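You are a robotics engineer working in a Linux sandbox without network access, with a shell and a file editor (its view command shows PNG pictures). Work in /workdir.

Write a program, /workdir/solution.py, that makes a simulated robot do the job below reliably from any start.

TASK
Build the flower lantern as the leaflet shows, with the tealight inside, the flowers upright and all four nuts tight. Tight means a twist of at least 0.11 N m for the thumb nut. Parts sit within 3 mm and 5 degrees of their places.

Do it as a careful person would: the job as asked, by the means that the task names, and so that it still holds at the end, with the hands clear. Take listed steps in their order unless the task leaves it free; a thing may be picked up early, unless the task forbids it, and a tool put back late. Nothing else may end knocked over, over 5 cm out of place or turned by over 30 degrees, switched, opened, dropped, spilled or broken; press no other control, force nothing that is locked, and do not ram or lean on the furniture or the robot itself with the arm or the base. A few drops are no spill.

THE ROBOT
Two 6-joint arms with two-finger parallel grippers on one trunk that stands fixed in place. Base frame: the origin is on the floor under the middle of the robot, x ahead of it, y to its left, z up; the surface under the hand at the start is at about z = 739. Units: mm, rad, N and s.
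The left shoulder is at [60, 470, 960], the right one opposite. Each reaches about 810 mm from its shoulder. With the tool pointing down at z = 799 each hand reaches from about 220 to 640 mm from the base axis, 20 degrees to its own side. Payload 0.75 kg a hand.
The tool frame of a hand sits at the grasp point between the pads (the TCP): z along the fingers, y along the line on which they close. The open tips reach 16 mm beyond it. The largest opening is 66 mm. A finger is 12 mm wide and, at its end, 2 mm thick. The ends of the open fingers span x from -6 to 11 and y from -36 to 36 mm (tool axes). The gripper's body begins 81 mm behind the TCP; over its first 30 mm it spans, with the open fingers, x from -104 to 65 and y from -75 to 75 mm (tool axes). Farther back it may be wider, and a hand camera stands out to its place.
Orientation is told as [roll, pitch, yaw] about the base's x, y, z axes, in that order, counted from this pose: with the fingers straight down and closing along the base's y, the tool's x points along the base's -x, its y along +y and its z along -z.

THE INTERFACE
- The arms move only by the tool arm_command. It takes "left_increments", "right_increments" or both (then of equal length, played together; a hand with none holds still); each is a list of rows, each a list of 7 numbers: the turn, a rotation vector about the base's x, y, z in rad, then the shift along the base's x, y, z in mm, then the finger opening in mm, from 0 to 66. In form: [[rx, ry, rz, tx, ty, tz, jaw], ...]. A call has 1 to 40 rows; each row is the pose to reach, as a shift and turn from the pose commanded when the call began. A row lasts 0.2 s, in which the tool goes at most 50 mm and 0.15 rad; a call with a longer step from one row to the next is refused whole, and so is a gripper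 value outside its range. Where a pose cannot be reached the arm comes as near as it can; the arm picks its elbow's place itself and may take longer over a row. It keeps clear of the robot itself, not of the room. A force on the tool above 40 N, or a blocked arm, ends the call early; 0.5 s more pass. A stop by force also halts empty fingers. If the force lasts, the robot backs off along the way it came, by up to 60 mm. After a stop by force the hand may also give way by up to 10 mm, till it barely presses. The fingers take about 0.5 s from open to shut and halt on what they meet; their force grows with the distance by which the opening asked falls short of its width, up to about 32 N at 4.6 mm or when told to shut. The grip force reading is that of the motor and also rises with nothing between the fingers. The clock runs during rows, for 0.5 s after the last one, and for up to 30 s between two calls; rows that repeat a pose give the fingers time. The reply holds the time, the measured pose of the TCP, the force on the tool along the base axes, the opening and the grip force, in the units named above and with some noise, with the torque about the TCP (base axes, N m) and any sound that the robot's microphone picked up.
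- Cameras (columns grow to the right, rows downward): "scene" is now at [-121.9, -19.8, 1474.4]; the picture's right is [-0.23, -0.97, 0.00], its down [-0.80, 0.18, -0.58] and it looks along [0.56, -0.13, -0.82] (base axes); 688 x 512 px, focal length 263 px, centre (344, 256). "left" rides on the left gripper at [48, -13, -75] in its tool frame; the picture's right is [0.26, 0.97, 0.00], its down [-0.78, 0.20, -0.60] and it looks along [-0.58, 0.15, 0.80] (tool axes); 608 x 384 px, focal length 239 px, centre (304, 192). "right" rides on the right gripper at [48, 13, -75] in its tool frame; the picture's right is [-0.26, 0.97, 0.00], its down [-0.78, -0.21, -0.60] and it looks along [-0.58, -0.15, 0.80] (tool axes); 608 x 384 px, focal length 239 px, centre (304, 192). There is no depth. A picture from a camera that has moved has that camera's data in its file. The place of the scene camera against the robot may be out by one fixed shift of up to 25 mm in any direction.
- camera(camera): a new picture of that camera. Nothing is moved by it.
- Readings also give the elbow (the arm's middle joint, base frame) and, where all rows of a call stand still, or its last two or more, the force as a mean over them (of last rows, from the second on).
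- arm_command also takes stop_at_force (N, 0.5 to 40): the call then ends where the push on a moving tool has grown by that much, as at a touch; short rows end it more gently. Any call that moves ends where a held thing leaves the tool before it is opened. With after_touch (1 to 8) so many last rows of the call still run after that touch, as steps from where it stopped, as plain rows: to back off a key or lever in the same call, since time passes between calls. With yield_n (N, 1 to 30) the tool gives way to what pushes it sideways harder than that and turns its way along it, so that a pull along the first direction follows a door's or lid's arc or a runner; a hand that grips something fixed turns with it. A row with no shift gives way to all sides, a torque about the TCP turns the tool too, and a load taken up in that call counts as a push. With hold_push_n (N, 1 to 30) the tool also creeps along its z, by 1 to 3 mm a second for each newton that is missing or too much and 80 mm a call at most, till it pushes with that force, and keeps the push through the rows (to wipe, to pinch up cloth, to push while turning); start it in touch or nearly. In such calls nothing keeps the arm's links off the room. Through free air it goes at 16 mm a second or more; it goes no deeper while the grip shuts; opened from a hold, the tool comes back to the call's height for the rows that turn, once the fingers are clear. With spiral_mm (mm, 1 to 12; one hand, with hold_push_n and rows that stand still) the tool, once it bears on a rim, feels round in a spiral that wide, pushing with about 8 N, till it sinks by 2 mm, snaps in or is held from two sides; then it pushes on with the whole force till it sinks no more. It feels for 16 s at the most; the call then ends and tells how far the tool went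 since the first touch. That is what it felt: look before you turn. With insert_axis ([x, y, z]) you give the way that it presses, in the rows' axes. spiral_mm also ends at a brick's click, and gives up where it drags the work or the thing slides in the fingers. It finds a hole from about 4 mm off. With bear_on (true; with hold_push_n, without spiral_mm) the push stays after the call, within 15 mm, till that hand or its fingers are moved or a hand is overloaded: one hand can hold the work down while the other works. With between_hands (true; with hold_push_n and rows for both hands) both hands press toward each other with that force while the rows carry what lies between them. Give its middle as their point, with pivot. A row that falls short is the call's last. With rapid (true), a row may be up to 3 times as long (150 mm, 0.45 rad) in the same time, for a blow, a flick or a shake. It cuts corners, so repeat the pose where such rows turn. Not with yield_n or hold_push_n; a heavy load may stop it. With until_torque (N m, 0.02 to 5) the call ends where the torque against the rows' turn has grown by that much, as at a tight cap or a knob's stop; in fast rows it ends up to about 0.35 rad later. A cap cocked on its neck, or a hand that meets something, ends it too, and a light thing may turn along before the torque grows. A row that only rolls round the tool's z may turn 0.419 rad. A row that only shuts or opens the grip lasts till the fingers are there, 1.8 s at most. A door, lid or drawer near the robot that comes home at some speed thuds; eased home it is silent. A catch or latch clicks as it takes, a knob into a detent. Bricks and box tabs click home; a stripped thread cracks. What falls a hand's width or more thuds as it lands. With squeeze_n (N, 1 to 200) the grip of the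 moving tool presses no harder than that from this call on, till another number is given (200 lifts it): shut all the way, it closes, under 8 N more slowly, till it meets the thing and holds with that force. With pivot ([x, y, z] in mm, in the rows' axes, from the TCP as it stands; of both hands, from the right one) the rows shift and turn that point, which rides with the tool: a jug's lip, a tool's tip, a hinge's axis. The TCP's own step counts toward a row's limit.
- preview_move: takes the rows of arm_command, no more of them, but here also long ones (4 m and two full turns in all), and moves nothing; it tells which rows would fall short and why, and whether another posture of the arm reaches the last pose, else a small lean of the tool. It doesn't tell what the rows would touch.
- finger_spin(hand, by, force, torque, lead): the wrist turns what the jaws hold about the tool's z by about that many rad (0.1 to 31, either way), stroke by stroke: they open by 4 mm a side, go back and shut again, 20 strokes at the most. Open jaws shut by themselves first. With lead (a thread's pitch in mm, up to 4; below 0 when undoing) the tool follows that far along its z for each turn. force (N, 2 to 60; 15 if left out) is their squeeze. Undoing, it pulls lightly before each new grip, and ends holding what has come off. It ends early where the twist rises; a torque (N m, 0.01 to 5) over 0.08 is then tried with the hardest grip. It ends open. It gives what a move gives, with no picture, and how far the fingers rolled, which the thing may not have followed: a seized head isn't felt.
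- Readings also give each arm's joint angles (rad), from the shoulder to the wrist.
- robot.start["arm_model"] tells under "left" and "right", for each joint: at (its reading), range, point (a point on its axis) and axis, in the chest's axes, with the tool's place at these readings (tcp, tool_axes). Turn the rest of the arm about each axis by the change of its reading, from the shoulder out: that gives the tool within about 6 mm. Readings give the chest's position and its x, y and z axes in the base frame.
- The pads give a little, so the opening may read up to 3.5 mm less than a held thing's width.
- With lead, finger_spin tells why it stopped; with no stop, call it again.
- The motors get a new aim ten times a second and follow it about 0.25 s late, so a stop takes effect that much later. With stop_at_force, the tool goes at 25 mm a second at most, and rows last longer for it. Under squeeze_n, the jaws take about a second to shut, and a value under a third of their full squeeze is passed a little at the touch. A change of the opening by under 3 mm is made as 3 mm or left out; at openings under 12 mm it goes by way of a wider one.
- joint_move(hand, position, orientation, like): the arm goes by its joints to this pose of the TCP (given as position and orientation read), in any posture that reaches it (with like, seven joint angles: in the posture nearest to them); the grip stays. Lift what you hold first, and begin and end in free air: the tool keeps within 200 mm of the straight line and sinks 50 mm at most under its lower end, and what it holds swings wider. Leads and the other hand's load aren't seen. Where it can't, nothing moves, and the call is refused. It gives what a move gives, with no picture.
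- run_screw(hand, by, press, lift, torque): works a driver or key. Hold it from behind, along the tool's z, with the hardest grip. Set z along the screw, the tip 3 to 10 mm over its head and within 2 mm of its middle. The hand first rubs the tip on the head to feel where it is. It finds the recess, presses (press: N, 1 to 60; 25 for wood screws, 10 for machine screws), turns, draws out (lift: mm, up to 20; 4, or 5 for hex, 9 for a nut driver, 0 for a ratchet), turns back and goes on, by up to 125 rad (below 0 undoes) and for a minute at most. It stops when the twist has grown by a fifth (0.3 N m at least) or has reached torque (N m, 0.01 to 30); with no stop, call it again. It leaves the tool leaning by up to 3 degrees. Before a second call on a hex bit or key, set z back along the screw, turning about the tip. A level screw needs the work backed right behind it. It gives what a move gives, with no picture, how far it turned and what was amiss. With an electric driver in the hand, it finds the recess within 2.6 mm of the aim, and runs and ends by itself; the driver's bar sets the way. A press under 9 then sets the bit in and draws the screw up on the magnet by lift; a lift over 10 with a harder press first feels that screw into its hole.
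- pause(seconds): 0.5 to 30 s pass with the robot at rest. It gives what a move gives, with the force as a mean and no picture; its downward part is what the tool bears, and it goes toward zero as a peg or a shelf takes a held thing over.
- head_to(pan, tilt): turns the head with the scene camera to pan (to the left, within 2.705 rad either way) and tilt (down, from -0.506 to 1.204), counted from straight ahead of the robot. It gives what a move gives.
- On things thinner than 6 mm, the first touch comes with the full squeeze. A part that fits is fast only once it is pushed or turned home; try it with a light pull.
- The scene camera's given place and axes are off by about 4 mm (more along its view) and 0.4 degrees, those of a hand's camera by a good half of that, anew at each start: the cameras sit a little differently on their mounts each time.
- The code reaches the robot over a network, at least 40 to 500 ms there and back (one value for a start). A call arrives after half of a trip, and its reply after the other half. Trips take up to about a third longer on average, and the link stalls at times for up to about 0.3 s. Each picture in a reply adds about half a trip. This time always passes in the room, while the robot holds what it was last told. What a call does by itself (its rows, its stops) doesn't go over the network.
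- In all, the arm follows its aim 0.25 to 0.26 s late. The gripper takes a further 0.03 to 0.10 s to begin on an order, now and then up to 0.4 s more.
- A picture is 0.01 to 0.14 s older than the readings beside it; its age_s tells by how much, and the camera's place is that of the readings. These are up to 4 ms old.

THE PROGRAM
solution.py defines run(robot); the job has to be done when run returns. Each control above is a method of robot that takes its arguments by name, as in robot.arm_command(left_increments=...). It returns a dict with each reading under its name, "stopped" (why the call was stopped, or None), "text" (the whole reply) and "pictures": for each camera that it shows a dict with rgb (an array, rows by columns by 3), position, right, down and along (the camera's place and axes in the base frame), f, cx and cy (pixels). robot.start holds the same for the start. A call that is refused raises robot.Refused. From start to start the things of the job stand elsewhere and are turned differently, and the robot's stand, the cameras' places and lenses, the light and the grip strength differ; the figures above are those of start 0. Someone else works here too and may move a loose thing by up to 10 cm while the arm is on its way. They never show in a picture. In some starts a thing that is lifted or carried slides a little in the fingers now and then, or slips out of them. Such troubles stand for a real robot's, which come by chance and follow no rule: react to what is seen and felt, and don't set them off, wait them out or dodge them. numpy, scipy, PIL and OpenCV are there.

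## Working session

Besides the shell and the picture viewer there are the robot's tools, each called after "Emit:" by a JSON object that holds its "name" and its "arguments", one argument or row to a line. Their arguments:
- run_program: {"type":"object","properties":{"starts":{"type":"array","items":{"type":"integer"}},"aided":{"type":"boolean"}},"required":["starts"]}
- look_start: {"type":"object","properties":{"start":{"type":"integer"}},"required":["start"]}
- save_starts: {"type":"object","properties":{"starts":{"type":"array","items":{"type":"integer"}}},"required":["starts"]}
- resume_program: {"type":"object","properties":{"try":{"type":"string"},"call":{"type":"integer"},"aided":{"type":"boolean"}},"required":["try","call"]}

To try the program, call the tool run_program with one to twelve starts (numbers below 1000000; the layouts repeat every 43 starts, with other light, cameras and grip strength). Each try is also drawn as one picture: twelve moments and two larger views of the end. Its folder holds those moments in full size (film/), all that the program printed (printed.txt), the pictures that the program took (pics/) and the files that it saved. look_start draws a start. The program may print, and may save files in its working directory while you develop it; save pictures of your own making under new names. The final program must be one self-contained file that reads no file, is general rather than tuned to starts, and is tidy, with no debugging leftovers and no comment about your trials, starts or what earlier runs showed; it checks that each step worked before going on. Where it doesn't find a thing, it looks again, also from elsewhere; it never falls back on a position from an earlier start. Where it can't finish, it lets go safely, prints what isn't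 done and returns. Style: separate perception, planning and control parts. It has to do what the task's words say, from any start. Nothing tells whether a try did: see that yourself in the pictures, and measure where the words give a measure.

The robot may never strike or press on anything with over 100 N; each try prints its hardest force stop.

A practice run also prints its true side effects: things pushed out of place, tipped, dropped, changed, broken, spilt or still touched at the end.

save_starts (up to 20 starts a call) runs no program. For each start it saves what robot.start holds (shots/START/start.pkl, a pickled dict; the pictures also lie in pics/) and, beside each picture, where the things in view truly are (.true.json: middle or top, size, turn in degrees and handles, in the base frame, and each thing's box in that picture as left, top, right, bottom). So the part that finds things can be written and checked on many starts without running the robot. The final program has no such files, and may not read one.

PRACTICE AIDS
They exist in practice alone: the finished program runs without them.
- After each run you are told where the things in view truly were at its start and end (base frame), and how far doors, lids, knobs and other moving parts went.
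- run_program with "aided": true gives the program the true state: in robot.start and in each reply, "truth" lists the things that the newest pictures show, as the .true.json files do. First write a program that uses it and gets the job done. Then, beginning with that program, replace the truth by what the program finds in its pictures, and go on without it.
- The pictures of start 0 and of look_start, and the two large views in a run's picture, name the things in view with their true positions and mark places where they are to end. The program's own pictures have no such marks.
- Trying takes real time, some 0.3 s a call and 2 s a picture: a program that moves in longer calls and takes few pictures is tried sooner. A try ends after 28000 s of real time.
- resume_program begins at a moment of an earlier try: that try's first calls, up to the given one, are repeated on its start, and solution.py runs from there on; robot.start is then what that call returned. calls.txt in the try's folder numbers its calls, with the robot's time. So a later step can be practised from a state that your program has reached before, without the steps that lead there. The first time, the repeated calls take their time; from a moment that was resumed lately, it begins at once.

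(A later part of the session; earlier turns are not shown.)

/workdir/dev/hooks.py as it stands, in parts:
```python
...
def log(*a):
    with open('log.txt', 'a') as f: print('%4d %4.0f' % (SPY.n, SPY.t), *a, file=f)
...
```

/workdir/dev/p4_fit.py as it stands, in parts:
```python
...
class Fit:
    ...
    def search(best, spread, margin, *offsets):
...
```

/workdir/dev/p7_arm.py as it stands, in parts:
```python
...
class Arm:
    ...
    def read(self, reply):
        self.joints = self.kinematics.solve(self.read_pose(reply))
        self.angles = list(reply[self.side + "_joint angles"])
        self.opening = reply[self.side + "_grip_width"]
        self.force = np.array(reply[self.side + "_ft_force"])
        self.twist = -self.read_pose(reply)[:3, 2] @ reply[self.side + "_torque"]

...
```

Emit:
{"name": "run_program", "arguments": {
  "starts": [5,13,14,17,18,19,21,22,25,26,27,30],
  "aided": true
}}

```text
start 5: the program ran to its end; ended at 1197 s after 909 calls; force stops 0; side effects: none; picture: runs/035_start5/film.png
truly, at the start (base frame, mm): lantern base middle [501.0, -24.0, 810.0], turned -170.0 degrees; battery tealight middle [521.0, 127.0, 769.0], turned 143.0 degrees; lantern roof middle [352.0, 93.0, 771.0], turned 0.0 degrees; grooved post middle [575.0, 255.0, 796.0], turned -90.0 degrees; flower pane middle [545.0, -140.0, 793.0], turned 0.0 degrees; grooved post middle [575.0, 183.0, 796.0], turned -90.0 degrees; flower pane middle [545.0, -196.0, 793.0], turned 0.0 degrees; grooved post middle [500.0, 255.0, 796.0], turned -90.0 degrees; flower pane middle [545.0, -252.0, 793.0], turned 0.0 degrees; grooved post middle [500.0, 183.0, 796.0], turned -90.0 degrees; flower pane middle [545.0, -308.0, 793.0], turned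 0.0 degrees; thumb nut middle [341.0, -229.0, 756.0], turned 174.0 degrees; thumb nut middle [352.0, -20.0, 756.0], turned 12.0 degrees; thumb nut middle [381.0, -310.0, 756.0], turned 83.0 degrees; thumb nut middle [455.0, -321.0, 756.0], turned -17.0 degrees; lantern making board middle [475.0, -20.0, 752.0], turned -90.0 degrees
truly, at the end (base frame, mm): lantern base middle [399.0, -76.0, 809.0], turned -173.0 degrees; battery tealight middle [399.0, -75.0, 788.0], turned -167.0 degrees; lantern roof middle [398.0, -76.0, 877.0], turned 6.0 degrees; grooved post middle [443.0, -111.0, 810.0], turned -173.0 degrees; flower pane middle [403.0, -115.0, 812.0], turned 6.0 degrees; grooved post middle [354.0, -41.0, 810.0], turned -174.0 degrees; flower pane middle [359.0, -80.0, 812.0], turned 97.0 degrees; grooved post middle [363.0, -120.0, 810.0], turned -174.0 degrees; flower pane middle [394.0, -36.0, 812.0], turned 7.0 degrees; grooved post middle [434.0, -32.0, 810.0], turned -173.0 degrees; flower pane middle [438.0, -71.0, 812.0], turned 97.0 degrees; thumb nut middle [433.0, -31.0, 868.0], turned 174.0 degrees; thumb nut middle [363.0, -120.0, 868.0], turned 87.0 degrees; thumb nut middle [354.0, -41.0, 868.0], turned 0.0 degrees; thumb nut middle [443.0, -111.0, 868.0], turned -139.0 degrees; large blue mat middle [405.0, -510.0, 740.0], turned 174.0 degrees
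The lantern is built.
calls 909 sim 1197 real 3462 cpu 92

start 13: the program ran to its end; ended at 1393 s after 1087 calls; force stops 0; side effects: none; picture: runs/035_start13/film.png
truly, at the start (base frame, mm): lantern base middle [575.0, -70.0, 810.0], turned -90.0 degrees; battery tealight middle [508.0, -190.0, 769.0], turned 84.0 degrees; lantern roof middle [421.0, 90.0, 771.0], turned 39.0 degrees; grooved post middle [625.0, 205.0, 796.0], turned -90.0 degrees; flower pane middle [595.0, -190.0, 793.0], turned 0.0 degrees; grooved post middle [625.0, 133.0, 796.0], turned -90.0 degrees; flower pane middle [595.0, -246.0, 793.0], turned 0.0 degrees; grooved post middle [550.0, 205.0, 796.0], turned -90.0 degrees; flower pane middle [595.0, -302.0, 793.0], turned 0.0 degrees; grooved post middle [550.0, 133.0, 796.0], turned -90.0 degrees; flower pane middle [595.0, -358.0, 793.0], turned 0.0 degrees; thumb nut middle [452.0, -221.0, 756.0], turned -117.0 degrees; thumb nut middle [398.0, -94.0, 756.0], turned -129.0 degrees; thumb nut middle [441.0, -380.0, 756.0], turned 27.0 degrees; thumb nut middle [492.0, -267.0, 756.0], turned -62.0 degrees; lantern making board middle [525.0, -70.0, 752.0], turned -90.0 degrees
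truly, at the end (base frame, mm): lantern base middle [429.0, -143.0, 809.0], turned -150.0 degrees; lantern roof middle [429.0, -143.0, 877.0], turned 30.0 degrees; grooved post middle [375.0, -128.0, 809.0], turned -149.0 degrees; flower pane middle [409.0, -109.0, 812.0], turned 30.0 degrees; grooved post middle [415.0, -198.0, 810.0], turned -149.0 degrees; flower pane middle [396.0, -163.0, 812.0], turned 120.0 degrees; grooved post middle [444.0, -88.0, 810.0], turned -149.0 degrees; thumb nut middle [415.0, -198.0, 868.0], turned 159.0 degrees; thumb nut middle [375.0, -129.0, 867.0], turned 158.0 degrees; thumb nut middle [444.0, -88.0, 868.0], turned 22.0 degrees; thumb nut middle [484.0, -157.0, 868.0], turned -64.0 degrees; large blue mat middle [455.0, -560.0, 740.0], turned 174.0 degrees
Trouble: the right arm was stopped: stopped in row 3 (right hand): the held thing left the tool; the commanded pose is now the measured one.
The lantern is built.
calls 1087 sim 1393 real 4015 cpu 119

start 14: the program ran to its end; ended at 1787 s after 1253 calls; force stops 0; side effects: none; picture: runs/035_start14/film.png
truly, at the start (base frame, mm): lantern base middle [369.0, 18.0, 809.0], turned 33.0 degrees; battery tealight middle [460.0, 180.0, 769.0], turned -175.0 degrees; lantern roof middle [341.0, 337.0, 771.0], turned 95.0 degrees; grooved post middle [525.0, 305.0, 796.0], turned -90.0 degrees; flower pane middle [495.0, -90.0, 793.0], turned 0.0 degrees; grooved post middle [525.0, 233.0, 796.0], turned -90.0 degrees; flower pane middle [495.0, -146.0, 793.0], turned 0.0 degrees; grooved post middle [450.0, 305.0, 796.0], turned -90.0 degrees; flower pane middle [495.0, -202.0, 793.0], turned 0.0 degrees; grooved post middle [450.0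, 233.0, 796.0], turned -90.0 degrees; flower pane middle [495.0, -258.0, 793.0], turned 0.0 degrees; thumb nut middle [565.0, 28.0, 757.0], turned -111.0 degrees; thumb nut middle [338.0, -299.0, 750.0], turned -114.0 degrees; thumb nut middle [404.0, -236.0, 756.0], turned -102.0 degrees; thumb nut middle [303.0, -221.0, 756.0], turned 69.0 degrees; lantern making board middle [425.0, 30.0, 752.0], turned -90.0 degrees
truly, at the end (base frame, mm): lantern base middle [351.0, -44.0, 809.0], turned 31.0 degrees; lantern roof middle [350.0, -45.0, 877.0], turned 31.0 degrees; grooved post middle [337.0, -99.0, 810.0], turned -147.0 degrees; flower pane middle [330.0, -9.0, 812.0], turned 31.0 degrees; grooved post middle [364.0, 11.0, 810.0], turned -149.0 degrees; flower pane middle [316.0, -64.0, 812.0], turned 121.0 degrees; grooved post middle [296.0, -30.0, 810.0], turned -149.0 degrees; thumb nut middle [296.0, -30.0, 868.0], turned -56.0 degrees; thumb nut middle [406.0, -57.0, 868.0], turned 16.0 degrees; thumb nut middle [364.0, 11.0, 868.0], turned -75.0 degrees; thumb nut middle [366.0, -24.0, 871.0], turned 80.0 degrees; large blue mat middle [355.0, -460.0, 740.0], turned 174.0 degrees; bag of wadding middle [424.0, -699.0, 775.0]; grey parts tray middle [110.0, -620.0, 645.0], turned 180.0 degrees
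Trouble: the nut isn't seen on its rod.
Trouble: the left arm was stopped: stopped in row 5 (left hand): the held thing left the tool; the commanded pose is now the measured one.
Trouble: no nut was found.
Trouble: no nut was found.
stopped
calls 1253 sim 1787 real 3653 cpu 170

start 17: the program ran to its end; ended at 1780 s after 1274 calls; force stops 0; side effects: none; picture: runs/035_start17/film.png
truly, at the start (base frame, mm): lantern base middle [494.0, -40.0, 810.0], turned -70.0 degrees; battery tealight middle [516.0, 126.0, 769.0], turned 5.0 degrees; lantern roof middle [412.0, 267.0, 771.0], turned 171.0 degrees; grooved post middle [575.0, 255.0, 796.0], turned -90.0 degrees; flower pane middle [545.0, -140.0, 793.0], turned 0.0 degrees; grooved post middle [575.0, 183.0, 796.0], turned -90.0 degrees; flower pane middle [545.0, -196.0, 793.0], turned 0.0 degrees; grooved post middle [500.0, 255.0, 796.0], turned -90.0 degrees; flower pane middle [545.0, -252.0, 793.0], turned 0.0 degrees; grooved post middle [500.0, 183.0, 796.0], turned -90.0 degrees; flower pane middle [545.0, -308.0, 793.0], turned 0.0 degrees; thumb nut middle [364.0, -129.0, 756.0], turned -15.0 degrees; thumb nut middle [316.0, -311.0, 750.0], turned 97.0 degrees; thumb nut middle [356.0, -323.0, 756.0], turned -2.0 degrees; thumb nut middle [471.0, -288.0, 756.0], turned -91.0 degrees; lantern making board middle [475.0, -20.0, 752.0], turned -90.0 degrees
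truly, at the end (base frame, mm): lantern base middle [387.0, -108.0, 809.0], turned -101.0 degrees; lantern roof middle [387.0, -108.0, 877.0], turned 169.0 degrees; flower pane middle [380.0, -147.0, 812.0], turned -10.0 degrees; grooved post middle [356.0, -61.0, 810.0], turned 171.0 degrees; flower pane middle [348.0, -100.0, 812.0], turned 79.0 degrees; grooved post middle [341.0, -140.0, 810.0], turned 169.0 degrees; thumb nut middle [434.0, -76.0, 868.0], turned -18.0 degrees; thumb nut middle [336.0, -149.0, 870.0], turned -166.0 degrees; thumb nut middle [419.0, -154.0, 868.0], turned -8.0 degrees; thumb nut middle [355.0, -61.0, 868.0], turned -98.0 degrees; large blue mat middle [405.0, -510.0, 740.0], turned 174.0 degrees; bag of wadding middle [474.0, -749.0, 775.0]; grey parts tray middle [160.0, -670.0, 645.0], turned 180.0 degrees
Trouble: the lantern is not where it was.
Trouble: the nut can't be lined up with its rod.
Trouble: the nut isn't seen on its rod.
Trouble: no nut was found.
stopped
calls 1274 sim 1780 real 4089 cpu 153

start 18: the program ran to its end; ended at 1663 s after 1029 calls; force stops 0; side effects: none; picture: runs/035_start18/film.png
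truly, at the start (base frame, mm): lantern base middle [475.0, 30.0, 810.0], turned -90.0 degrees; battery tealight middle [568.0, 189.0, 769.0], turned 95.0 degrees; lantern roof middle [347.0, 211.0, 771.0], turned -113.0 degrees; grooved post middle [525.0, 305.0, 796.0], turned -90.0 degrees; flower pane middle [495.0, -90.0, 793.0], turned 0.0 degrees; grooved post middle [525.0, 233.0, 796.0], turned -90.0 degrees; flower pane middle [495.0, -146.0, 793.0], turned 0.0 degrees; grooved post middle [450.0, 305.0, 796.0], turned -90.0 degrees; flower pane middle [495.0, -202.0, 793.0], turned 0.0 degrees; grooved post middle [450.0, 233.0, 796.0], turned -90.0 degrees; flower pane middle [495.0, -258.0, 793.0], turned 0.0 degrees; thumb nut middle [388.0, -86.0, 756.0], turned 41.0 degrees; thumb nut middle [279.0, -271.0, 756.0], turned 44.0 degrees; thumb nut middle [444.0, -173.0, 756.0], turned 177.0 degrees; thumb nut middle [405.0, -273.0, 756.0], turned 176.0 degrees; lantern making board middle [425.0, 30.0, 752.0], turned -90.0 degrees
truly, at the end (base frame, mm): lantern base middle [364.0, -44.0, 809.0], turned -50.0 degrees; lantern roof middle [363.0, -44.0, 877.0], turned -140.0 degrees; grooved post middle [359.0, -100.0, 810.0], turned -140.0 degrees; flower pane middle [338.0, -13.0, 812.0], turned 40.0 degrees; grooved post middle [307.0, -39.0, 810.0], turned -140.0 degrees; flower pane middle [333.0, -70.0, 812.0], turned 130.0 degrees; grooved post middle [369.0, 13.0, 810.0], turned -141.0 degrees; thumb nut middle [287.0, -272.0, 756.0], turned 68.0 degrees; thumb nut middle [369.0, 13.0, 868.0], turned 11.0 degrees; thumb nut middle [311.0, -46.0, 871.0], turned -146.0 degrees; thumb nut middle [420.0, -49.0, 868.0], turned 160.0 degrees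; large blue mat middle [355.0, -460.0, 740.0], turned 174.0 degrees; lantern making board middle [425.0, 30.0, 752.0], turned -90.0 degrees; large blue mat middle [630.0, -362.0, 740.0], turned 177.0 degrees; grey silicone mat middle [528.0, 47.0, 741.0], turned 180.0 degrees; bag of wadding middle [424.0, -699.0, 775.0]
Trouble: the nut isn't seen on its rod.
Trouble: the nut can't be lined up with its rod.
Trouble: the nut can't be lined up with its rod.
stopped
calls 1029 sim 1662 real 3607 cpu 154

start 19: the program ran to its end; ended at 1110 s after 854 calls; force stops 0; side effects: none; picture: runs/035_start19/film.png
truly, at the start (base frame, mm): lantern base middle [435.0, -98.0, 810.0], turned 179.0 degrees; battery tealight middle [388.0, 198.0, 768.0], turned 161.0 degrees; lantern roof middle [293.0, -178.0, 771.0], turned -170.0 degrees; grooved post middle [525.0, 205.0, 796.0], turned -90.0 degrees; flower pane middle [495.0, -190.0, 793.0], turned 0.0 degrees; grooved post middle [525.0, 133.0, 796.0], turned -90.0 degrees; flower pane middle [495.0, -246.0, 793.0], turned 0.0 degrees; grooved post middle [450.0, 205.0, 796.0], turned -90.0 degrees; flower pane middle [495.0, -302.0, 793.0], turned 0.0 degrees; grooved post middle [450.0, 133.0, 796.0], turned -90.0 degrees; flower pane middle [495.0, -358.0, 793.0], turned 0.0 degrees; thumb nut middle [559.0, -6.0, 757.0], turned 129.0 degrees; thumb nut middle [486.0, 79.0, 756.0], turned 68.0 degrees; thumb nut middle [392.0, -313.0, 756.0], turned -157.0 degrees; thumb nut middle [355.0, -368.0, 756.0], turned -16.0 degrees; lantern making board middle [425.0, -70.0, 752.0], turned -90.0 degrees
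truly, at the end (base frame, mm): lantern base middle [344.0, 1.0, 809.0], turned 163.0 degrees; lantern roof middle [344.0, 2.0, 877.0], turned 163.0 degrees; grooved post middle [394.0, 28.0, 810.0], turned 164.0 degrees; flower pane middle [305.0, 13.0, 812.0], turned 74.0 degrees; grooved post middle [371.0, -49.0, 810.0], turned 163.0 degrees; grooved post middle [317.0, 52.0, 810.0], turned 163.0 degrees; grooved post middle [294.0, -25.0, 810.0], turned 163.0 degrees; flower pane middle [382.0, -10.0, 812.0], turned 73.0 degrees; thumb nut middle [317.0, 51.0, 868.0], turned -83.0 degrees; thumb nut middle [393.0, 28.0, 868.0], turned 2.0 degrees; thumb nut middle [370.0, -49.0, 868.0], turned 168.0 degrees; thumb nut middle [294.0, -25.0, 867.0], turned -20.0 degrees; large blue mat middle [355.0, -560.0, 740.0], turned 174.0 degrees; large blue mat middle [630.0, -463.0, 740.0], turned 177.0 degrees
The lantern is built.
calls 854 sim 1110 real 3268 cpu 87

start 21: the program ran to its end; ended at 1666 s after 1059 calls; force stops 0; side effects: none; picture: runs/035_start21/film.png
truly, at the start (base frame, mm): lantern base middle [425.0, -20.0, 810.0], turned -90.0 degrees; battery tealight middle [377.0, -171.0, 769.0], turned 89.0 degrees; lantern roof middle [304.0, 191.0, 771.0], turned 70.0 degrees; grooved post middle [475.0, 255.0, 796.0], turned -90.0 degrees; flower pane middle [445.0, -140.0, 793.0], turned 0.0 degrees; grooved post middle [475.0, 183.0, 796.0], turned -90.0 degrees; flower pane middle [445.0, -196.0, 793.0], turned 0.0 degrees; grooved post middle [400.0, 255.0, 796.0], turned -90.0 degrees; flower pane middle [445.0, -252.0, 793.0], turned 0.0 degrees; grooved post middle [400.0, 183.0, 796.0], turned -90.0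 degrees; flower pane middle [445.0, -308.0, 793.0], turned 0.0 degrees; thumb nut middle [260.0, -81.0, 756.0], turned -100.0 degrees; thumb nut middle [271.0, -29.0, 756.0], turned -114.0 degrees; thumb nut middle [254.0, -234.0, 756.0], turned -100.0 degrees; thumb nut middle [332.0, -316.0, 756.0], turned -80.0 degrees; lantern making board middle [375.0, -20.0, 752.0], turned -90.0 degrees
truly, at the end (base frame, mm): lantern base middle [310.0, -54.0, 809.0], turned -129.0 degrees; lantern roof middle [310.0, -54.0, 877.0], turned 51.0 degrees; grooved post middle [254.0, -60.0, 810.0], turned -128.0 degrees; flower pane middle [279.0, -28.0, 812.0], turned 51.0 degrees; grooved post middle [305.0, 2.0, 810.0], turned -129.0 degrees; flower pane middle [285.0, -85.0, 812.0], turned 141.0 degrees; grooved post middle [316.0, -110.0, 810.0], turned 140.0 degrees; thumb nut middle [324.0, 3.0, 871.0], turned 58.0 degrees; thumb nut middle [366.0, -48.0, 868.0], turned -148.0 degrees; thumb nut middle [316.0, -110.0, 868.0], turned -134.0 degrees; thumb nut middle [254.0, -60.0, 868.0], turned -77.0 degrees; large blue mat middle [305.0, -510.0, 740.0], turned 174.0 degrees; bag of wadding middle [374.0, -749.0, 775.0]; large blue mat middle [580.0, -413.0, 740.0], turned 177.0 degrees
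Trouble: the right arm was stopped: stopped in row 5 (right hand): the held thing left the tool; the commanded pose is now the measured one.
Trouble: the nut isn't seen on its rod.
Trouble: no nut was found.
Trouble: no nut was found.
Not done: 1 x nut not built in.
calls 1059 sim 1666 real 3700 cpu 133

start 22: the program ran to its end; ended at 1501 s after 1034 calls; force stops 0; side effects: none; picture: runs/035_start22/film.png
truly, at the start (base frame, mm): lantern base middle [475.0, -70.0, 810.0], turned -90.0 degrees; battery tealight middle [409.0, 71.0, 769.0], turned 84.0 degrees; lantern roof middle [314.0, 27.0, 771.0], turned 4.0 degrees; grooved post middle [525.0, 205.0, 796.0], turned -90.0 degrees; flower pane middle [495.0, -190.0, 793.0], turned 0.0 degrees; grooved post middle [525.0, 133.0, 796.0], turned -90.0 degrees; flower pane middle [495.0, -246.0, 793.0], turned 0.0 degrees; grooved post middle [450.0, 205.0, 796.0], turned -90.0 degrees; flower pane middle [495.0, -302.0, 793.0], turned 0.0 degrees; grooved post middle [450.0, 133.0, 796.0], turned -90.0 degrees; flower pane middle [495.0, -358.0, 793.0], turned 0.0 degrees; thumb nut middle [293.0, -367.0, 756.0], turned 55.0 degrees; thumb nut middle [306.0, -250.0, 756.0], turned 87.0 degrees; thumb nut middle [422.0, -309.0, 756.0], turned 108.0 degrees; thumb nut middle [374.0, -367.0, 756.0], turned -166.0 degrees; lantern making board middle [425.0, -70.0, 752.0], turned -90.0 degrees
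truly, at the end (base frame, mm): lantern base middle [290.0, -2.0, 809.0], turned -149.0 degrees; lantern roof middle [290.0, -1.0, 876.0], turned -59.0 degrees; grooved post middle [276.0, -56.0, 809.0], turned 122.0 degrees; grooved post middle [304.0, 54.0, 810.0], turned 121.0 degrees; flower pane middle [255.0, -22.0, 812.0], turned -59.0 degrees; grooved post middle [235.0, 13.0, 809.0], turned -149.0 degrees; thumb nut middle [235.0, 12.0, 867.0], turned -3.0 degrees; thumb nut middle [345.0, -15.0, 868.0], turned 9.0 degrees; thumb nut middle [303.0, 53.0, 868.0], turned 161.0 degrees; thumb nut middle [276.0, -56.0, 867.0], turned 143.0 degrees; large blue mat middle [355.0, -560.0, 740.0], turned 174.0 degrees; large blue mat middle [630.0, -463.0, 740.0], turned 177.0 degrees; bag of wadding middle [424.0, -799.0, 775.0]
Trouble: the nut isn't seen on its rod.
The lantern is built.
calls 1034 sim 1501 real 3967 cpu 117

start 25: the program ran to its end; ended at 1507 s after 1068 calls; force stops 0; side effects: none; picture: runs/035_start25/film.png
truly, at the start (base frame, mm): lantern base middle [526.0, 44.0, 810.0], turned 7.0 degrees; battery tealight middle [337.0, 112.0, 768.0], turned -56.0 degrees; lantern roof middle [406.0, 280.0, 771.0], turned -82.0 degrees; grooved post middle [575.0, 355.0, 796.0], turned -90.0 degrees; flower pane middle [545.0, -40.0, 793.0], turned 0.0 degrees; grooved post middle [575.0, 283.0, 796.0], turned -90.0 degrees; flower pane middle [545.0, -96.0, 793.0], turned 0.0 degrees; grooved post middle [500.0, 355.0, 796.0], turned -90.0 degrees; flower pane middle [545.0, -152.0, 793.0], turned 0.0 degrees; grooved post middle [500.0, 283.0, 796.0], turned -90.0 degrees; flower pane middle [545.0, -208.0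, 793.0], turned 0.0 degrees; thumb nut middle [340.0, -116.0, 756.0], turned 32.0 degrees; thumb nut middle [364.0, -14.0, 756.0], turned -17.0 degrees; thumb nut middle [607.0, -218.0, 757.0], turned -135.0 degrees; thumb nut middle [351.0, -210.0, 756.0], turned -1.0 degrees; lantern making board middle [475.0, 80.0, 752.0], turned -90.0 degrees
truly, at the end (base frame, mm): lantern base middle [399.0, -90.0, 809.0], turned -4.0 degrees; lantern roof middle [399.0, -90.0, 877.0], turned -94.0 degrees; grooved post middle [436.0, -133.0, 810.0], turned 175.0 degrees; flower pane middle [396.0, -129.0, 812.0], turned -4.0 degrees; grooved post middle [356.0, -127.0, 810.0], turned 176.0 degrees; flower pane middle [358.0, -87.0, 812.0], turned 86.0 degrees; grooved post middle [362.0, -47.0, 810.0], turned 176.0 degrees; thumb nut middle [442.0, -53.0, 868.0], turned -59.0 degrees; thumb nut middle [436.0, -133.0, 868.0], turned 31.0 degrees; thumb nut middle [356.0, -127.0, 868.0], turned 34.0 degrees; thumb nut middle [362.0, -47.0, 868.0], turned 58.0 degrees; large blue mat middle [405.0, -410.0, 740.0], turned 174.0 degrees; bag of wadding middle [474.0, -649.0, 775.0]; grey parts tray middle [160.0, -570.0, 645.0], turned 180.0 degrees; foam sheet pack middle [155.0, -680.0, 688.0], turned 180.0 degrees
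Trouble: the lantern is not where it was.
Trouble: the nut isn't seen on its rod.
The lantern is built.
calls 1068 sim 1507 real 4173 cpu 118

start 26: the program ran to its end; ended at 1778 s after 1274 calls; force stops 0; side effects: none; picture: runs/035_start26/film.png
truly, at the start (base frame, mm): lantern base middle [475.0, 30.0, 810.0], turned -90.0 degrees; battery tealight middle [330.0, 9.0, 768.0], turned -120.0 degrees; lantern roof middle [353.0, 200.0, 771.0], turned -90.0 degrees; grooved post middle [525.0, 305.0, 796.0], turned -90.0 degrees; flower pane middle [495.0, -90.0, 793.0], turned 0.0 degrees; grooved post middle [525.0, 233.0, 796.0], turned -90.0 degrees; flower pane middle [495.0, -146.0, 793.0], turned 0.0 degrees; grooved post middle [450.0, 305.0, 796.0], turned -90.0 degrees; flower pane middle [495.0, -202.0, 793.0], turned 0.0 degrees; grooved post middle [450.0, 233.0, 796.0], turned -90.0 degrees; flower pane middle [495.0, -258.0, 793.0], turned 0.0 degrees; thumb nut middle [290.0, -256.0, 756.0], turned -63.0 degrees; thumb nut middle [452.0, -300.0, 750.0], turned -147.0 degrees; thumb nut middle [302.0, -209.0, 756.0], turned 127.0 degrees; lantern making board middle [425.0, 30.0, 752.0], turned -90.0 degrees; grey silicone mat middle [529.0, 47.0, 741.0], turned 180.0 degrees
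truly, at the end (base frame, mm): lantern base middle [335.0, -53.0, 809.0], turned -115.0 degrees; lantern roof middle [335.0, -53.0, 877.0], turned -115.0 degrees; grooved post middle [282.0, -72.0, 809.0], turned 154.0 degrees; flower pane middle [299.0, -36.0, 812.0], turned 64.0 degrees; grooved post middle [388.0, -35.0, 810.0], turned -116.0 degrees; grooved post middle [316.0, 0.0, 810.0], turned -115.0 degrees; thumb nut middle [316.0, 0.0, 868.0], turned 56.0 degrees; thumb nut middle [336.0, 48.0, 756.0], turned -94.0 degrees; thumb nut middle [354.0, -107.0, 868.0], turned -90.0 degrees; lantern making board middle [426.0, 31.0, 752.0], turned -90.0 degrees; grey silicone mat middle [529.0, 47.0, 741.0], turned 180.0 degrees; lantern leaflet middle [735.0, -10.0, 874.0], turned -90.0 degrees
Trouble: the nut isn't seen on its rod.
Trouble: the nut can't be lined up with its rod.
Trouble: the nut isn't seen on its rod.
Trouble: the grip missed the base.
Trouble: the lantern is not where it was.
stopped
calls 1274 sim 1778 real 3786 cpu 179

start 27: the program ran to its end; ended at 1509 s after 985 calls; force stops 0; side effects: none; picture: runs/035_start27/film.png
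truly, at the start (base frame, mm): lantern base middle [475.0, 30.0, 810.0], turned -90.0 degrees; battery tealight middle [546.0, 184.0, 769.0], turned -118.0 degrees; lantern roof middle [307.0, 291.0, 771.0], turned -116.0 degrees; grooved post middle [525.0, 305.0, 796.0], turned -90.0 degrees; flower pane middle [495.0, -90.0, 793.0], turned 0.0 degrees; grooved post middle [525.0, 233.0, 796.0], turned -90.0 degrees; flower pane middle [495.0, -146.0, 793.0], turned 0.0 degrees; grooved post middle [450.0, 305.0, 796.0], turned -90.0 degrees; flower pane middle [495.0, -202.0, 793.0], turned 0.0 degrees; grooved post middle [450.0, 233.0, 796.0], turned -90.0 degrees; flower pane middle [495.0, -258.0, 793.0], turned 0.0 degrees; thumb nut middle [454.0, -61.0, 756.0], turned 111.0 degrees; thumb nut middle [332.0, 12.0, 756.0], turned -172.0 degrees; thumb nut middle [400.0, -187.0, 756.0], turned -166.0 degrees; thumb nut middle [314.0, -167.0, 756.0], turned -50.0 degrees; lantern making board middle [425.0, 30.0, 752.0], turned -90.0 degrees
truly, at the end (base frame, mm): lantern base middle [344.0, -14.0, 809.0], turned -70.0 degrees; lantern roof middle [345.0, -14.0, 877.0], turned -160.0 degrees; grooved post middle [396.0, -39.0, 810.0], turned -161.0 degrees; grooved post middle [321.0, -66.0, 810.0], turned -161.0 degrees; flower pane middle [307.0, -28.0, 812.0], turned 110.0 degrees; grooved post middle [369.0, 37.0, 810.0], turned -160.0 degrees; grooved post middle [293.0, 9.0, 810.0], turned -158.0 degrees; flower pane middle [383.0, -1.0, 812.0], turned 110.0 degrees; thumb nut middle [395.0, -38.0, 868.0], turned -168.0 degrees; thumb nut middle [293.0, 9.0, 867.0], turned 87.0 degrees; thumb nut middle [320.0, -66.0, 868.0], turned 163.0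 degrees; thumb nut middle [368.0, 37.0, 868.0], turned -147.0 degrees; large blue mat middle [355.0, -460.0, 740.0], turned 174.0 degrees; bag of wadding middle [424.0, -699.0, 775.0]; grey parts tray middle [110.0, -620.0, 645.0], turned 180.0 degrees
Trouble: the right arm was stopped: stopped in row 5 (right hand): the held thing left the tool; the commanded pose is now the measured one.
The lantern is built.
calls 985 sim 1508 real 3902 cpu 116

start 30: the program ran to its end; ended at 1800 s after 1153 calls; force stops 0; side effects: none; picture: runs/035_start30/film.png
truly, at the start (base frame, mm): lantern base middle [469.0, -30.0, 810.0], turned -97.0 degrees; battery tealight middle [333.0, -80.0, 768.0], turned 141.0 degrees; lantern roof middle [358.0, 199.0, 771.0], turned 147.0 degrees; grooved post middle [575.0, 255.0, 796.0], turned -90.0 degrees; flower pane middle [545.0, -140.0, 793.0], turned 0.0 degrees; grooved post middle [575.0, 183.0, 796.0], turned -90.0 degrees; flower pane middle [545.0, -196.0, 793.0], turned 0.0 degrees; grooved post middle [500.0, 255.0, 796.0], turned -90.0 degrees; flower pane middle [545.0, -252.0, 793.0], turned 0.0 degrees; grooved post middle [500.0, 183.0, 796.0], turned -90.0 degrees; flower pane middle [545.0, -308.0, 793.0], turned 0.0 degrees; thumb nut middle [603.0, -157.0, 757.0], turned 105.0 degrees; thumb nut middle [316.0, -144.0, 750.0], turned -97.0 degrees; thumb nut middle [404.0, -259.0, 756.0], turned 57.0 degrees; thumb nut middle [447.0, -219.0, 756.0], turned -145.0 degrees; lantern making board middle [475.0, -20.0, 752.0], turned -90.0 degrees
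truly, at the end (base frame, mm): lantern base middle [400.0, -85.0, 809.0], turned -84.0 degrees; lantern roof middle [400.0, -85.0, 877.0], turned 97.0 degrees; grooved post middle [435.0, -41.0, 810.0], turned -174.0 degrees; grooved post middle [356.0, -50.0, 810.0], turned -173.0 degrees; flower pane middle [361.0, -89.0, 812.0], turned 96.0 degrees; flower pane middle [395.0, -45.0, 812.0], turned 6.0 degrees; grooved post middle [365.0, -129.0, 810.0], turned -174.0 degrees; thumb nut middle [603.0, -158.0, 757.0], turned 105.0 degrees; thumb nut middle [342.0, -321.0, 756.0], turned -81.0 degrees; thumb nut middle [435.0, -41.0, 868.0], turned -17.0 degrees; thumb nut middle [448.0, -220.0, 756.0], turned -145.0 degrees; lantern making board middle [475.0, -21.0, 752.0], turned -90.0 degrees; grey silicone mat middle [579.0, -3.0, 741.0], turned -180.0 degrees; lantern leaflet middle [785.0, -60.0, 874.0], turned -90.0 degrees
Trouble: the lantern is not where it was.
Trouble: the post doesn't go in.
Trouble: the post doesn't go in.
Trouble: no post was found.
stopped
calls 1153 sim 1800 real 4687 cpu 190
```

```bash
cd /workdir; python3 - <<'EOF'
import re,glob,numpy as np
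for f in sorted(glob.glob('runs/035_*/log.txt')):
    L=open(f).read().split('\n')
    for i,l in enumerate(L):
        if ' tip [' in l:
            t=re.search(r'tip \[(.*?)\] (\S+) (\d+) \[(.*?)\] \[(.*?)\]',l); ab=gap=res=''; nsettle=0
            for l2 in L[i+1:i+14]:
                m=re.search(r'^\s*(\d+).*above \[(.*?)\] \[.*?\] \[(.*?)\]',l2)
                if m: ab=' '.join(m[2].split()[:3]); held=m[3]; nsettle=int(m[1])-int(l.split()[0])-3
                m=re.search(r'nut gap (\S+) \[(.*?)\] (\S+) \[(.*?)\]',l2)
                if m and not gap: gap='gap %s d[%s] %s'%(m[1],' '.join(m[2].split()[:2]),m[3])
                if 'TROUBLE' in l2: res='XX'; break
                if 'turned' in l2: break
            print(f[14:16],l.split()[0],'tip[%s] %s'%(' '.join(t[1].split()),t[2]),'miss[%s] n%d'%(ab,nsettle),'held[%s]'%' '.join('%.1f'%float(a) for a in held.split()),gap,res)
EOF
```

```text
13 671 tip[0.2 -0.7 -1.9] 0.94 miss[-0.2 -0.2 -0.7] n1 held[-1.9 -0.3 18.2] gap 6.16 d[0. -0.8] 0.75 
13 788 tip[0.8 0.2 -2.4] 0.95 miss[-0.2 0.4 -0.1] n0 held[-2.1 -0.3 18.5] gap 5.19 d[0.3 -0.1] 0.72 
13 884 tip[0.4 -0.5 -3.2] 0.97 miss[-0.1 -0.2 1.4] n3 held[-0.7 -0.2 17.2] gap 5.30 d[0.2 -0.2] 0.74 
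13 987 tip[0.5 -0.6 -1.5] 0.96 miss[-0.4 -0.1 -0.2] n0 held[-3.2 -0.2 18.0] gap 5.57 d[0.7 0.3] 0.77 
14 436 tip[0.1 0.4 -2.2] 0.90 miss[-0.1 0.4 0.9] n2 held[0.3 -0.6 18.0] gap 5.90 d[-0.9 -0.2] 0.11 XX
14 573 tip[0.3 1.3 -1.5] 0.89 miss[-0.3 -0.2 1.2] n1 held[-0.9 -0.6 19.1] gap 5.75 d[-0.2 -0.4] 0.77 
14 680 tip[1.3 0.9 0.2] 0.92 miss[0.1 0.3 3.2] n8 held[1.0 -0.4 17.7] gap 5.86 d[-0.2 0.9] 0.80 
14 934 tip[0.1 0.2 -0.1] 0.79 miss[0.3 -0.4 -0.4] n0 held[-1.0 -0.1 19.6] gap 5.80 d[-0.9 -0.5] 0.62 
17 592 tip[-0.4 0.9 -0.4] 0.89 miss[-0.4 -1.1 -2.2] n8 held[-0.7 -0.8 22.0] gap 5.93 d[-0.8 -0.2] 0.75 
17 714 tip[0.5 0.3 0.1] 0.92 miss[0.1 0.4 3.5] n8 held[-0.3 -0.8 18.0] gap 6.96 d[-0.8 -0.2] 0.73 
17 820 tip[-0.2 0.3 -0.8] 0.85 miss[0. -0.3 0.2] n1 held[0.2 -0.7 18.1] gap 6.43 d[-0.7 -0.2] 0.75 
17 958 tip[-0.2 -0.2 -1.1] 0.90 miss[-1.2 0.3 2.8] n8 held[-1.0 -0.7 17.4]  XX
17 1034 tip[-0.2 -0.3 -1.7] 0.93 miss[0.2 0.4 2.1] n8 held[-1.1 -0.8 17.8] gap 6.26 d[0.5 0.1] 0.21 XX
18 424 tip[-1.4 0.8 0.3] 0.92 miss[-0.3 0.2 1.] n1 held[-1.1 -0.4 20.9] gap 7.15 d[0.2 0.3] 0.75 
18 527 tip[-0.1 0. -0.3] 0.90 miss[0. 0.2 -0.1] n0 held[-2.0 -0.3 20.6] gap 7.80 d[0.3 0.5] 0.75 
18 647 tip[-0.9 0.2 0.2] 0.96 miss[0.3 -0.3 -0.4] n1 held[-1.7 -0.4 18.4] gap 4.50 d[-1.2 -0.2] 0.23 XX
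18 783 tip[-0.3 0.9 0.6] 0.78 miss[-1.3 -0.9 -6.2] n0 held[-1.9 -0.4 19.8]  XX
18 905 tip[-0.8 1.1 -0.4] 0.68 miss[-1.9 -1.7 -6.3] n0 held[-1.9 -0.4 19.3]  XX
19 428 tip[-0.5 -0.7 -1.1] 0.77 miss[-0.3 0.2 -0.8] n0 held[-0.1 0.6 18.5] gap 6.88 d[-0.1 0.1] 0.75 
19 529 tip[0.6 -0.1 -1.4] 0.92 miss[-0.1 0.3 -1.] n0 held[-0.3 -0.0 17.8] gap 5.42 d[-0.4 -0.7] 0.73 
19 635 tip[-0.4 -0.5 -3.] 0.95 miss[0.1 -0.2 0.7] n1 held[-0.8 0.1 16.9] gap 5.28 d[-0.1 0.3] 0.73 
19 754 tip[0.3 0.6 -2.] 0.88 miss[-0.3 -0.1 0.8] n1 held[0.1 0.1 17.1] gap 5.81 d[-0.8 0.1] 0.72 
21 447 tip[0.1 -0.2 -2.4] 0.94 miss[0.3 -0.1 0.5] n1 held[-2.7 0.1 18.3] gap 6.72 d[-0.3 -0.1] 0.72 
21 540 tip[0. 0.1 -1.8] 0.90 miss[-0.2 0. 2.7] n8 held[-2.7 0.2 18.4] gap 5.99 d[-0.1 -0.] 0.76 
21 642 tip[0.3 0.1 -2.] 0.93 miss[0.3 -0.1 -0.6] n3 held[-0.4 0.1 18.0] gap 6.06 d[-0.2 0.1] 0.76 
21 811 tip[-0.2 -0.4 -1.8] 0.88 miss[0.3 0.7 0.6] n8 held[-0.6 0.2 17.9] gap 4.02 d[-2.4 2.2] 0.38 XX
22 479 tip[0.1 0.5 -0.5] 0.83 miss[-0. 0.2 0.1] n3 held[0.1 -0.8 19.2] gap 6.41 d[-0.5 0.5] 0.64 
22 605 tip[0.2 0.3 -0.4] 0.79 miss[-0.3 -0.3 -0.9] n0 held[-0.6 -0.7 18.7] gap 6.57 d[-0.1 -0.2] 0.67 
22 705 tip[-0.3 0.2 -0.1] 0.82 miss[0.1 -0.2 -0.6] n8 held[-1.6 -0.7 18.0] gap 6.72 d[-0.3 -0.] 0.54 
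22 814 tip[-0.6 0.7 0.4] 0.76 miss[-0.2 0.1 0.2] n0 held[-0.3 -0.7 19.0] gap 6.81 d[0.1 -0.2] 0.57 
25 512 tip[0.4 -0. -1.3] 0.75 miss[0.2 0.3 0.] n0 held[-2.4 0.5 17.2] gap 4.89 d[0.1 -0.3] 0.63 
25 752 tip[-1.1 -0.1 0.] 0.70 miss[0. 0. -1.3] n0 held[-1.3 0.5 16.9] gap 4.69 d[1.9 1.] 0.57 
25 852 tip[-0.8 0. 0.1] 0.58 miss[0.1 0.5 0.1] n4 held[-3.4 0.5 16.9] gap 4.24 d[1.4 -0.7] 0.67 
25 981 tip[0.1 -0.4 -1.7] 0.64 miss[-0.3 -0.3 -0.] n0 held[0.1 0.4 18.8] gap 5.05 d[0.5 0.] 0.68 
26 413 tip[-0.8 0.8 -1.2] 0.91 miss[0.4 -0.2 -1.1] n0 held[-0.2 0.1 18.3] gap 6.23 d[-0.1 0.2] 0.63 
26 519 tip[-1.5 -0.3 0.1] 0.73 miss[0.4 -0.1 2.8] n8 held[-0.8 0.1 19.5] gap 6.37 d[-2.7 -0.2] 0.10 XX
26 609 tip[-0.5 -0.6 -1.2] 0.88 miss[0.8 1.3 2.9] n8 held[-0.8 0.1 19.3]  XX
26 685 tip[-0.3 -0.1 -0.7] 0.84 miss[-0. 0.4 1.4] n1 held[-0.4 0.2 18.7] gap 5.29 d[0.4 0.2] 0.12 XX
26 892 tip[-0.5 -0.5 -1.3] 0.91 miss[0.1 -0.3 -0.7] n0 held[-1.5 0.2 19.9] gap 6.57 d[0.2 -0.2] 0.67 
26 1191 tip[-1.1 -0.1 -0.3] 0.85 miss[-0.3 0.2 -0.6] n0 held[-1.0 0.1 19.2] gap 7.19 d[0.3 -0.5] 0.69 
27 534 tip[-0.8 -0.7 -2.2] 0.96 miss[0.4 0.2 0.1] n4 held[0.1 0.2 18.9] gap 6.06 d[-0.2 0.2] 0.75 
27 642 tip[-0.3 0. 0.5] 0.91 miss[-0.2 -0.2 -1.3] n0 held[-0.2 0.2 18.9] gap 7.14 d[-1.1 -0.4] 0.75 
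27 749 tip[-1. -0.2 -1.2] 0.97 miss[0.1 0.3 -0.2] n6 held[-0.4 0.1 18.8] gap 7.56 d[-0.1 0.4] 0.73 
27 893 tip[0.3 0. -1.] 0.86 miss[-0.5 -0.3 -0.7] n8 held[0.1 0.1 18.4] gap 6.70 d[-0.4 0.2] 0.77 
30 1051 tip[-0.4 0.4 -0.6] 0.85 miss[0.1 -0.1 -3.8] n8 held[-0.6 -0.2 19.1] gap 5.71 d[-0.8 0.1] 0.79 
5/ 478 tip[-0.1 -0.2 -2.2] 0.86 miss[0.2 -0.2 0.4] n2 held[-3.9 -1.0 18.9] gap 4.31 d[-0.5 -0.7] 0.68 
5/ 586 tip[-0. 0.3 -2.5] 0.82 miss[-0.3 -1. 0.3] n8 held[-3.1 -0.6 15.8] gap 5.63 d[-1.4 -0.3] 0.69 
5/ 712 tip[0.6 0.6 -2.9] 0.88 miss[-0.1 -0.2 0.1] n1 held[-1.5 -1.0 16.9] gap 4.53 d[-0.3 0.] 0.70 
5/ 812 tip[0.5 -0.3 -2.3] 0.82 miss[0.4 0. 1.1] n1 held[-2.1 -0.7 16.5] gap 5.75 d[0. 0.4] 0.71 
```

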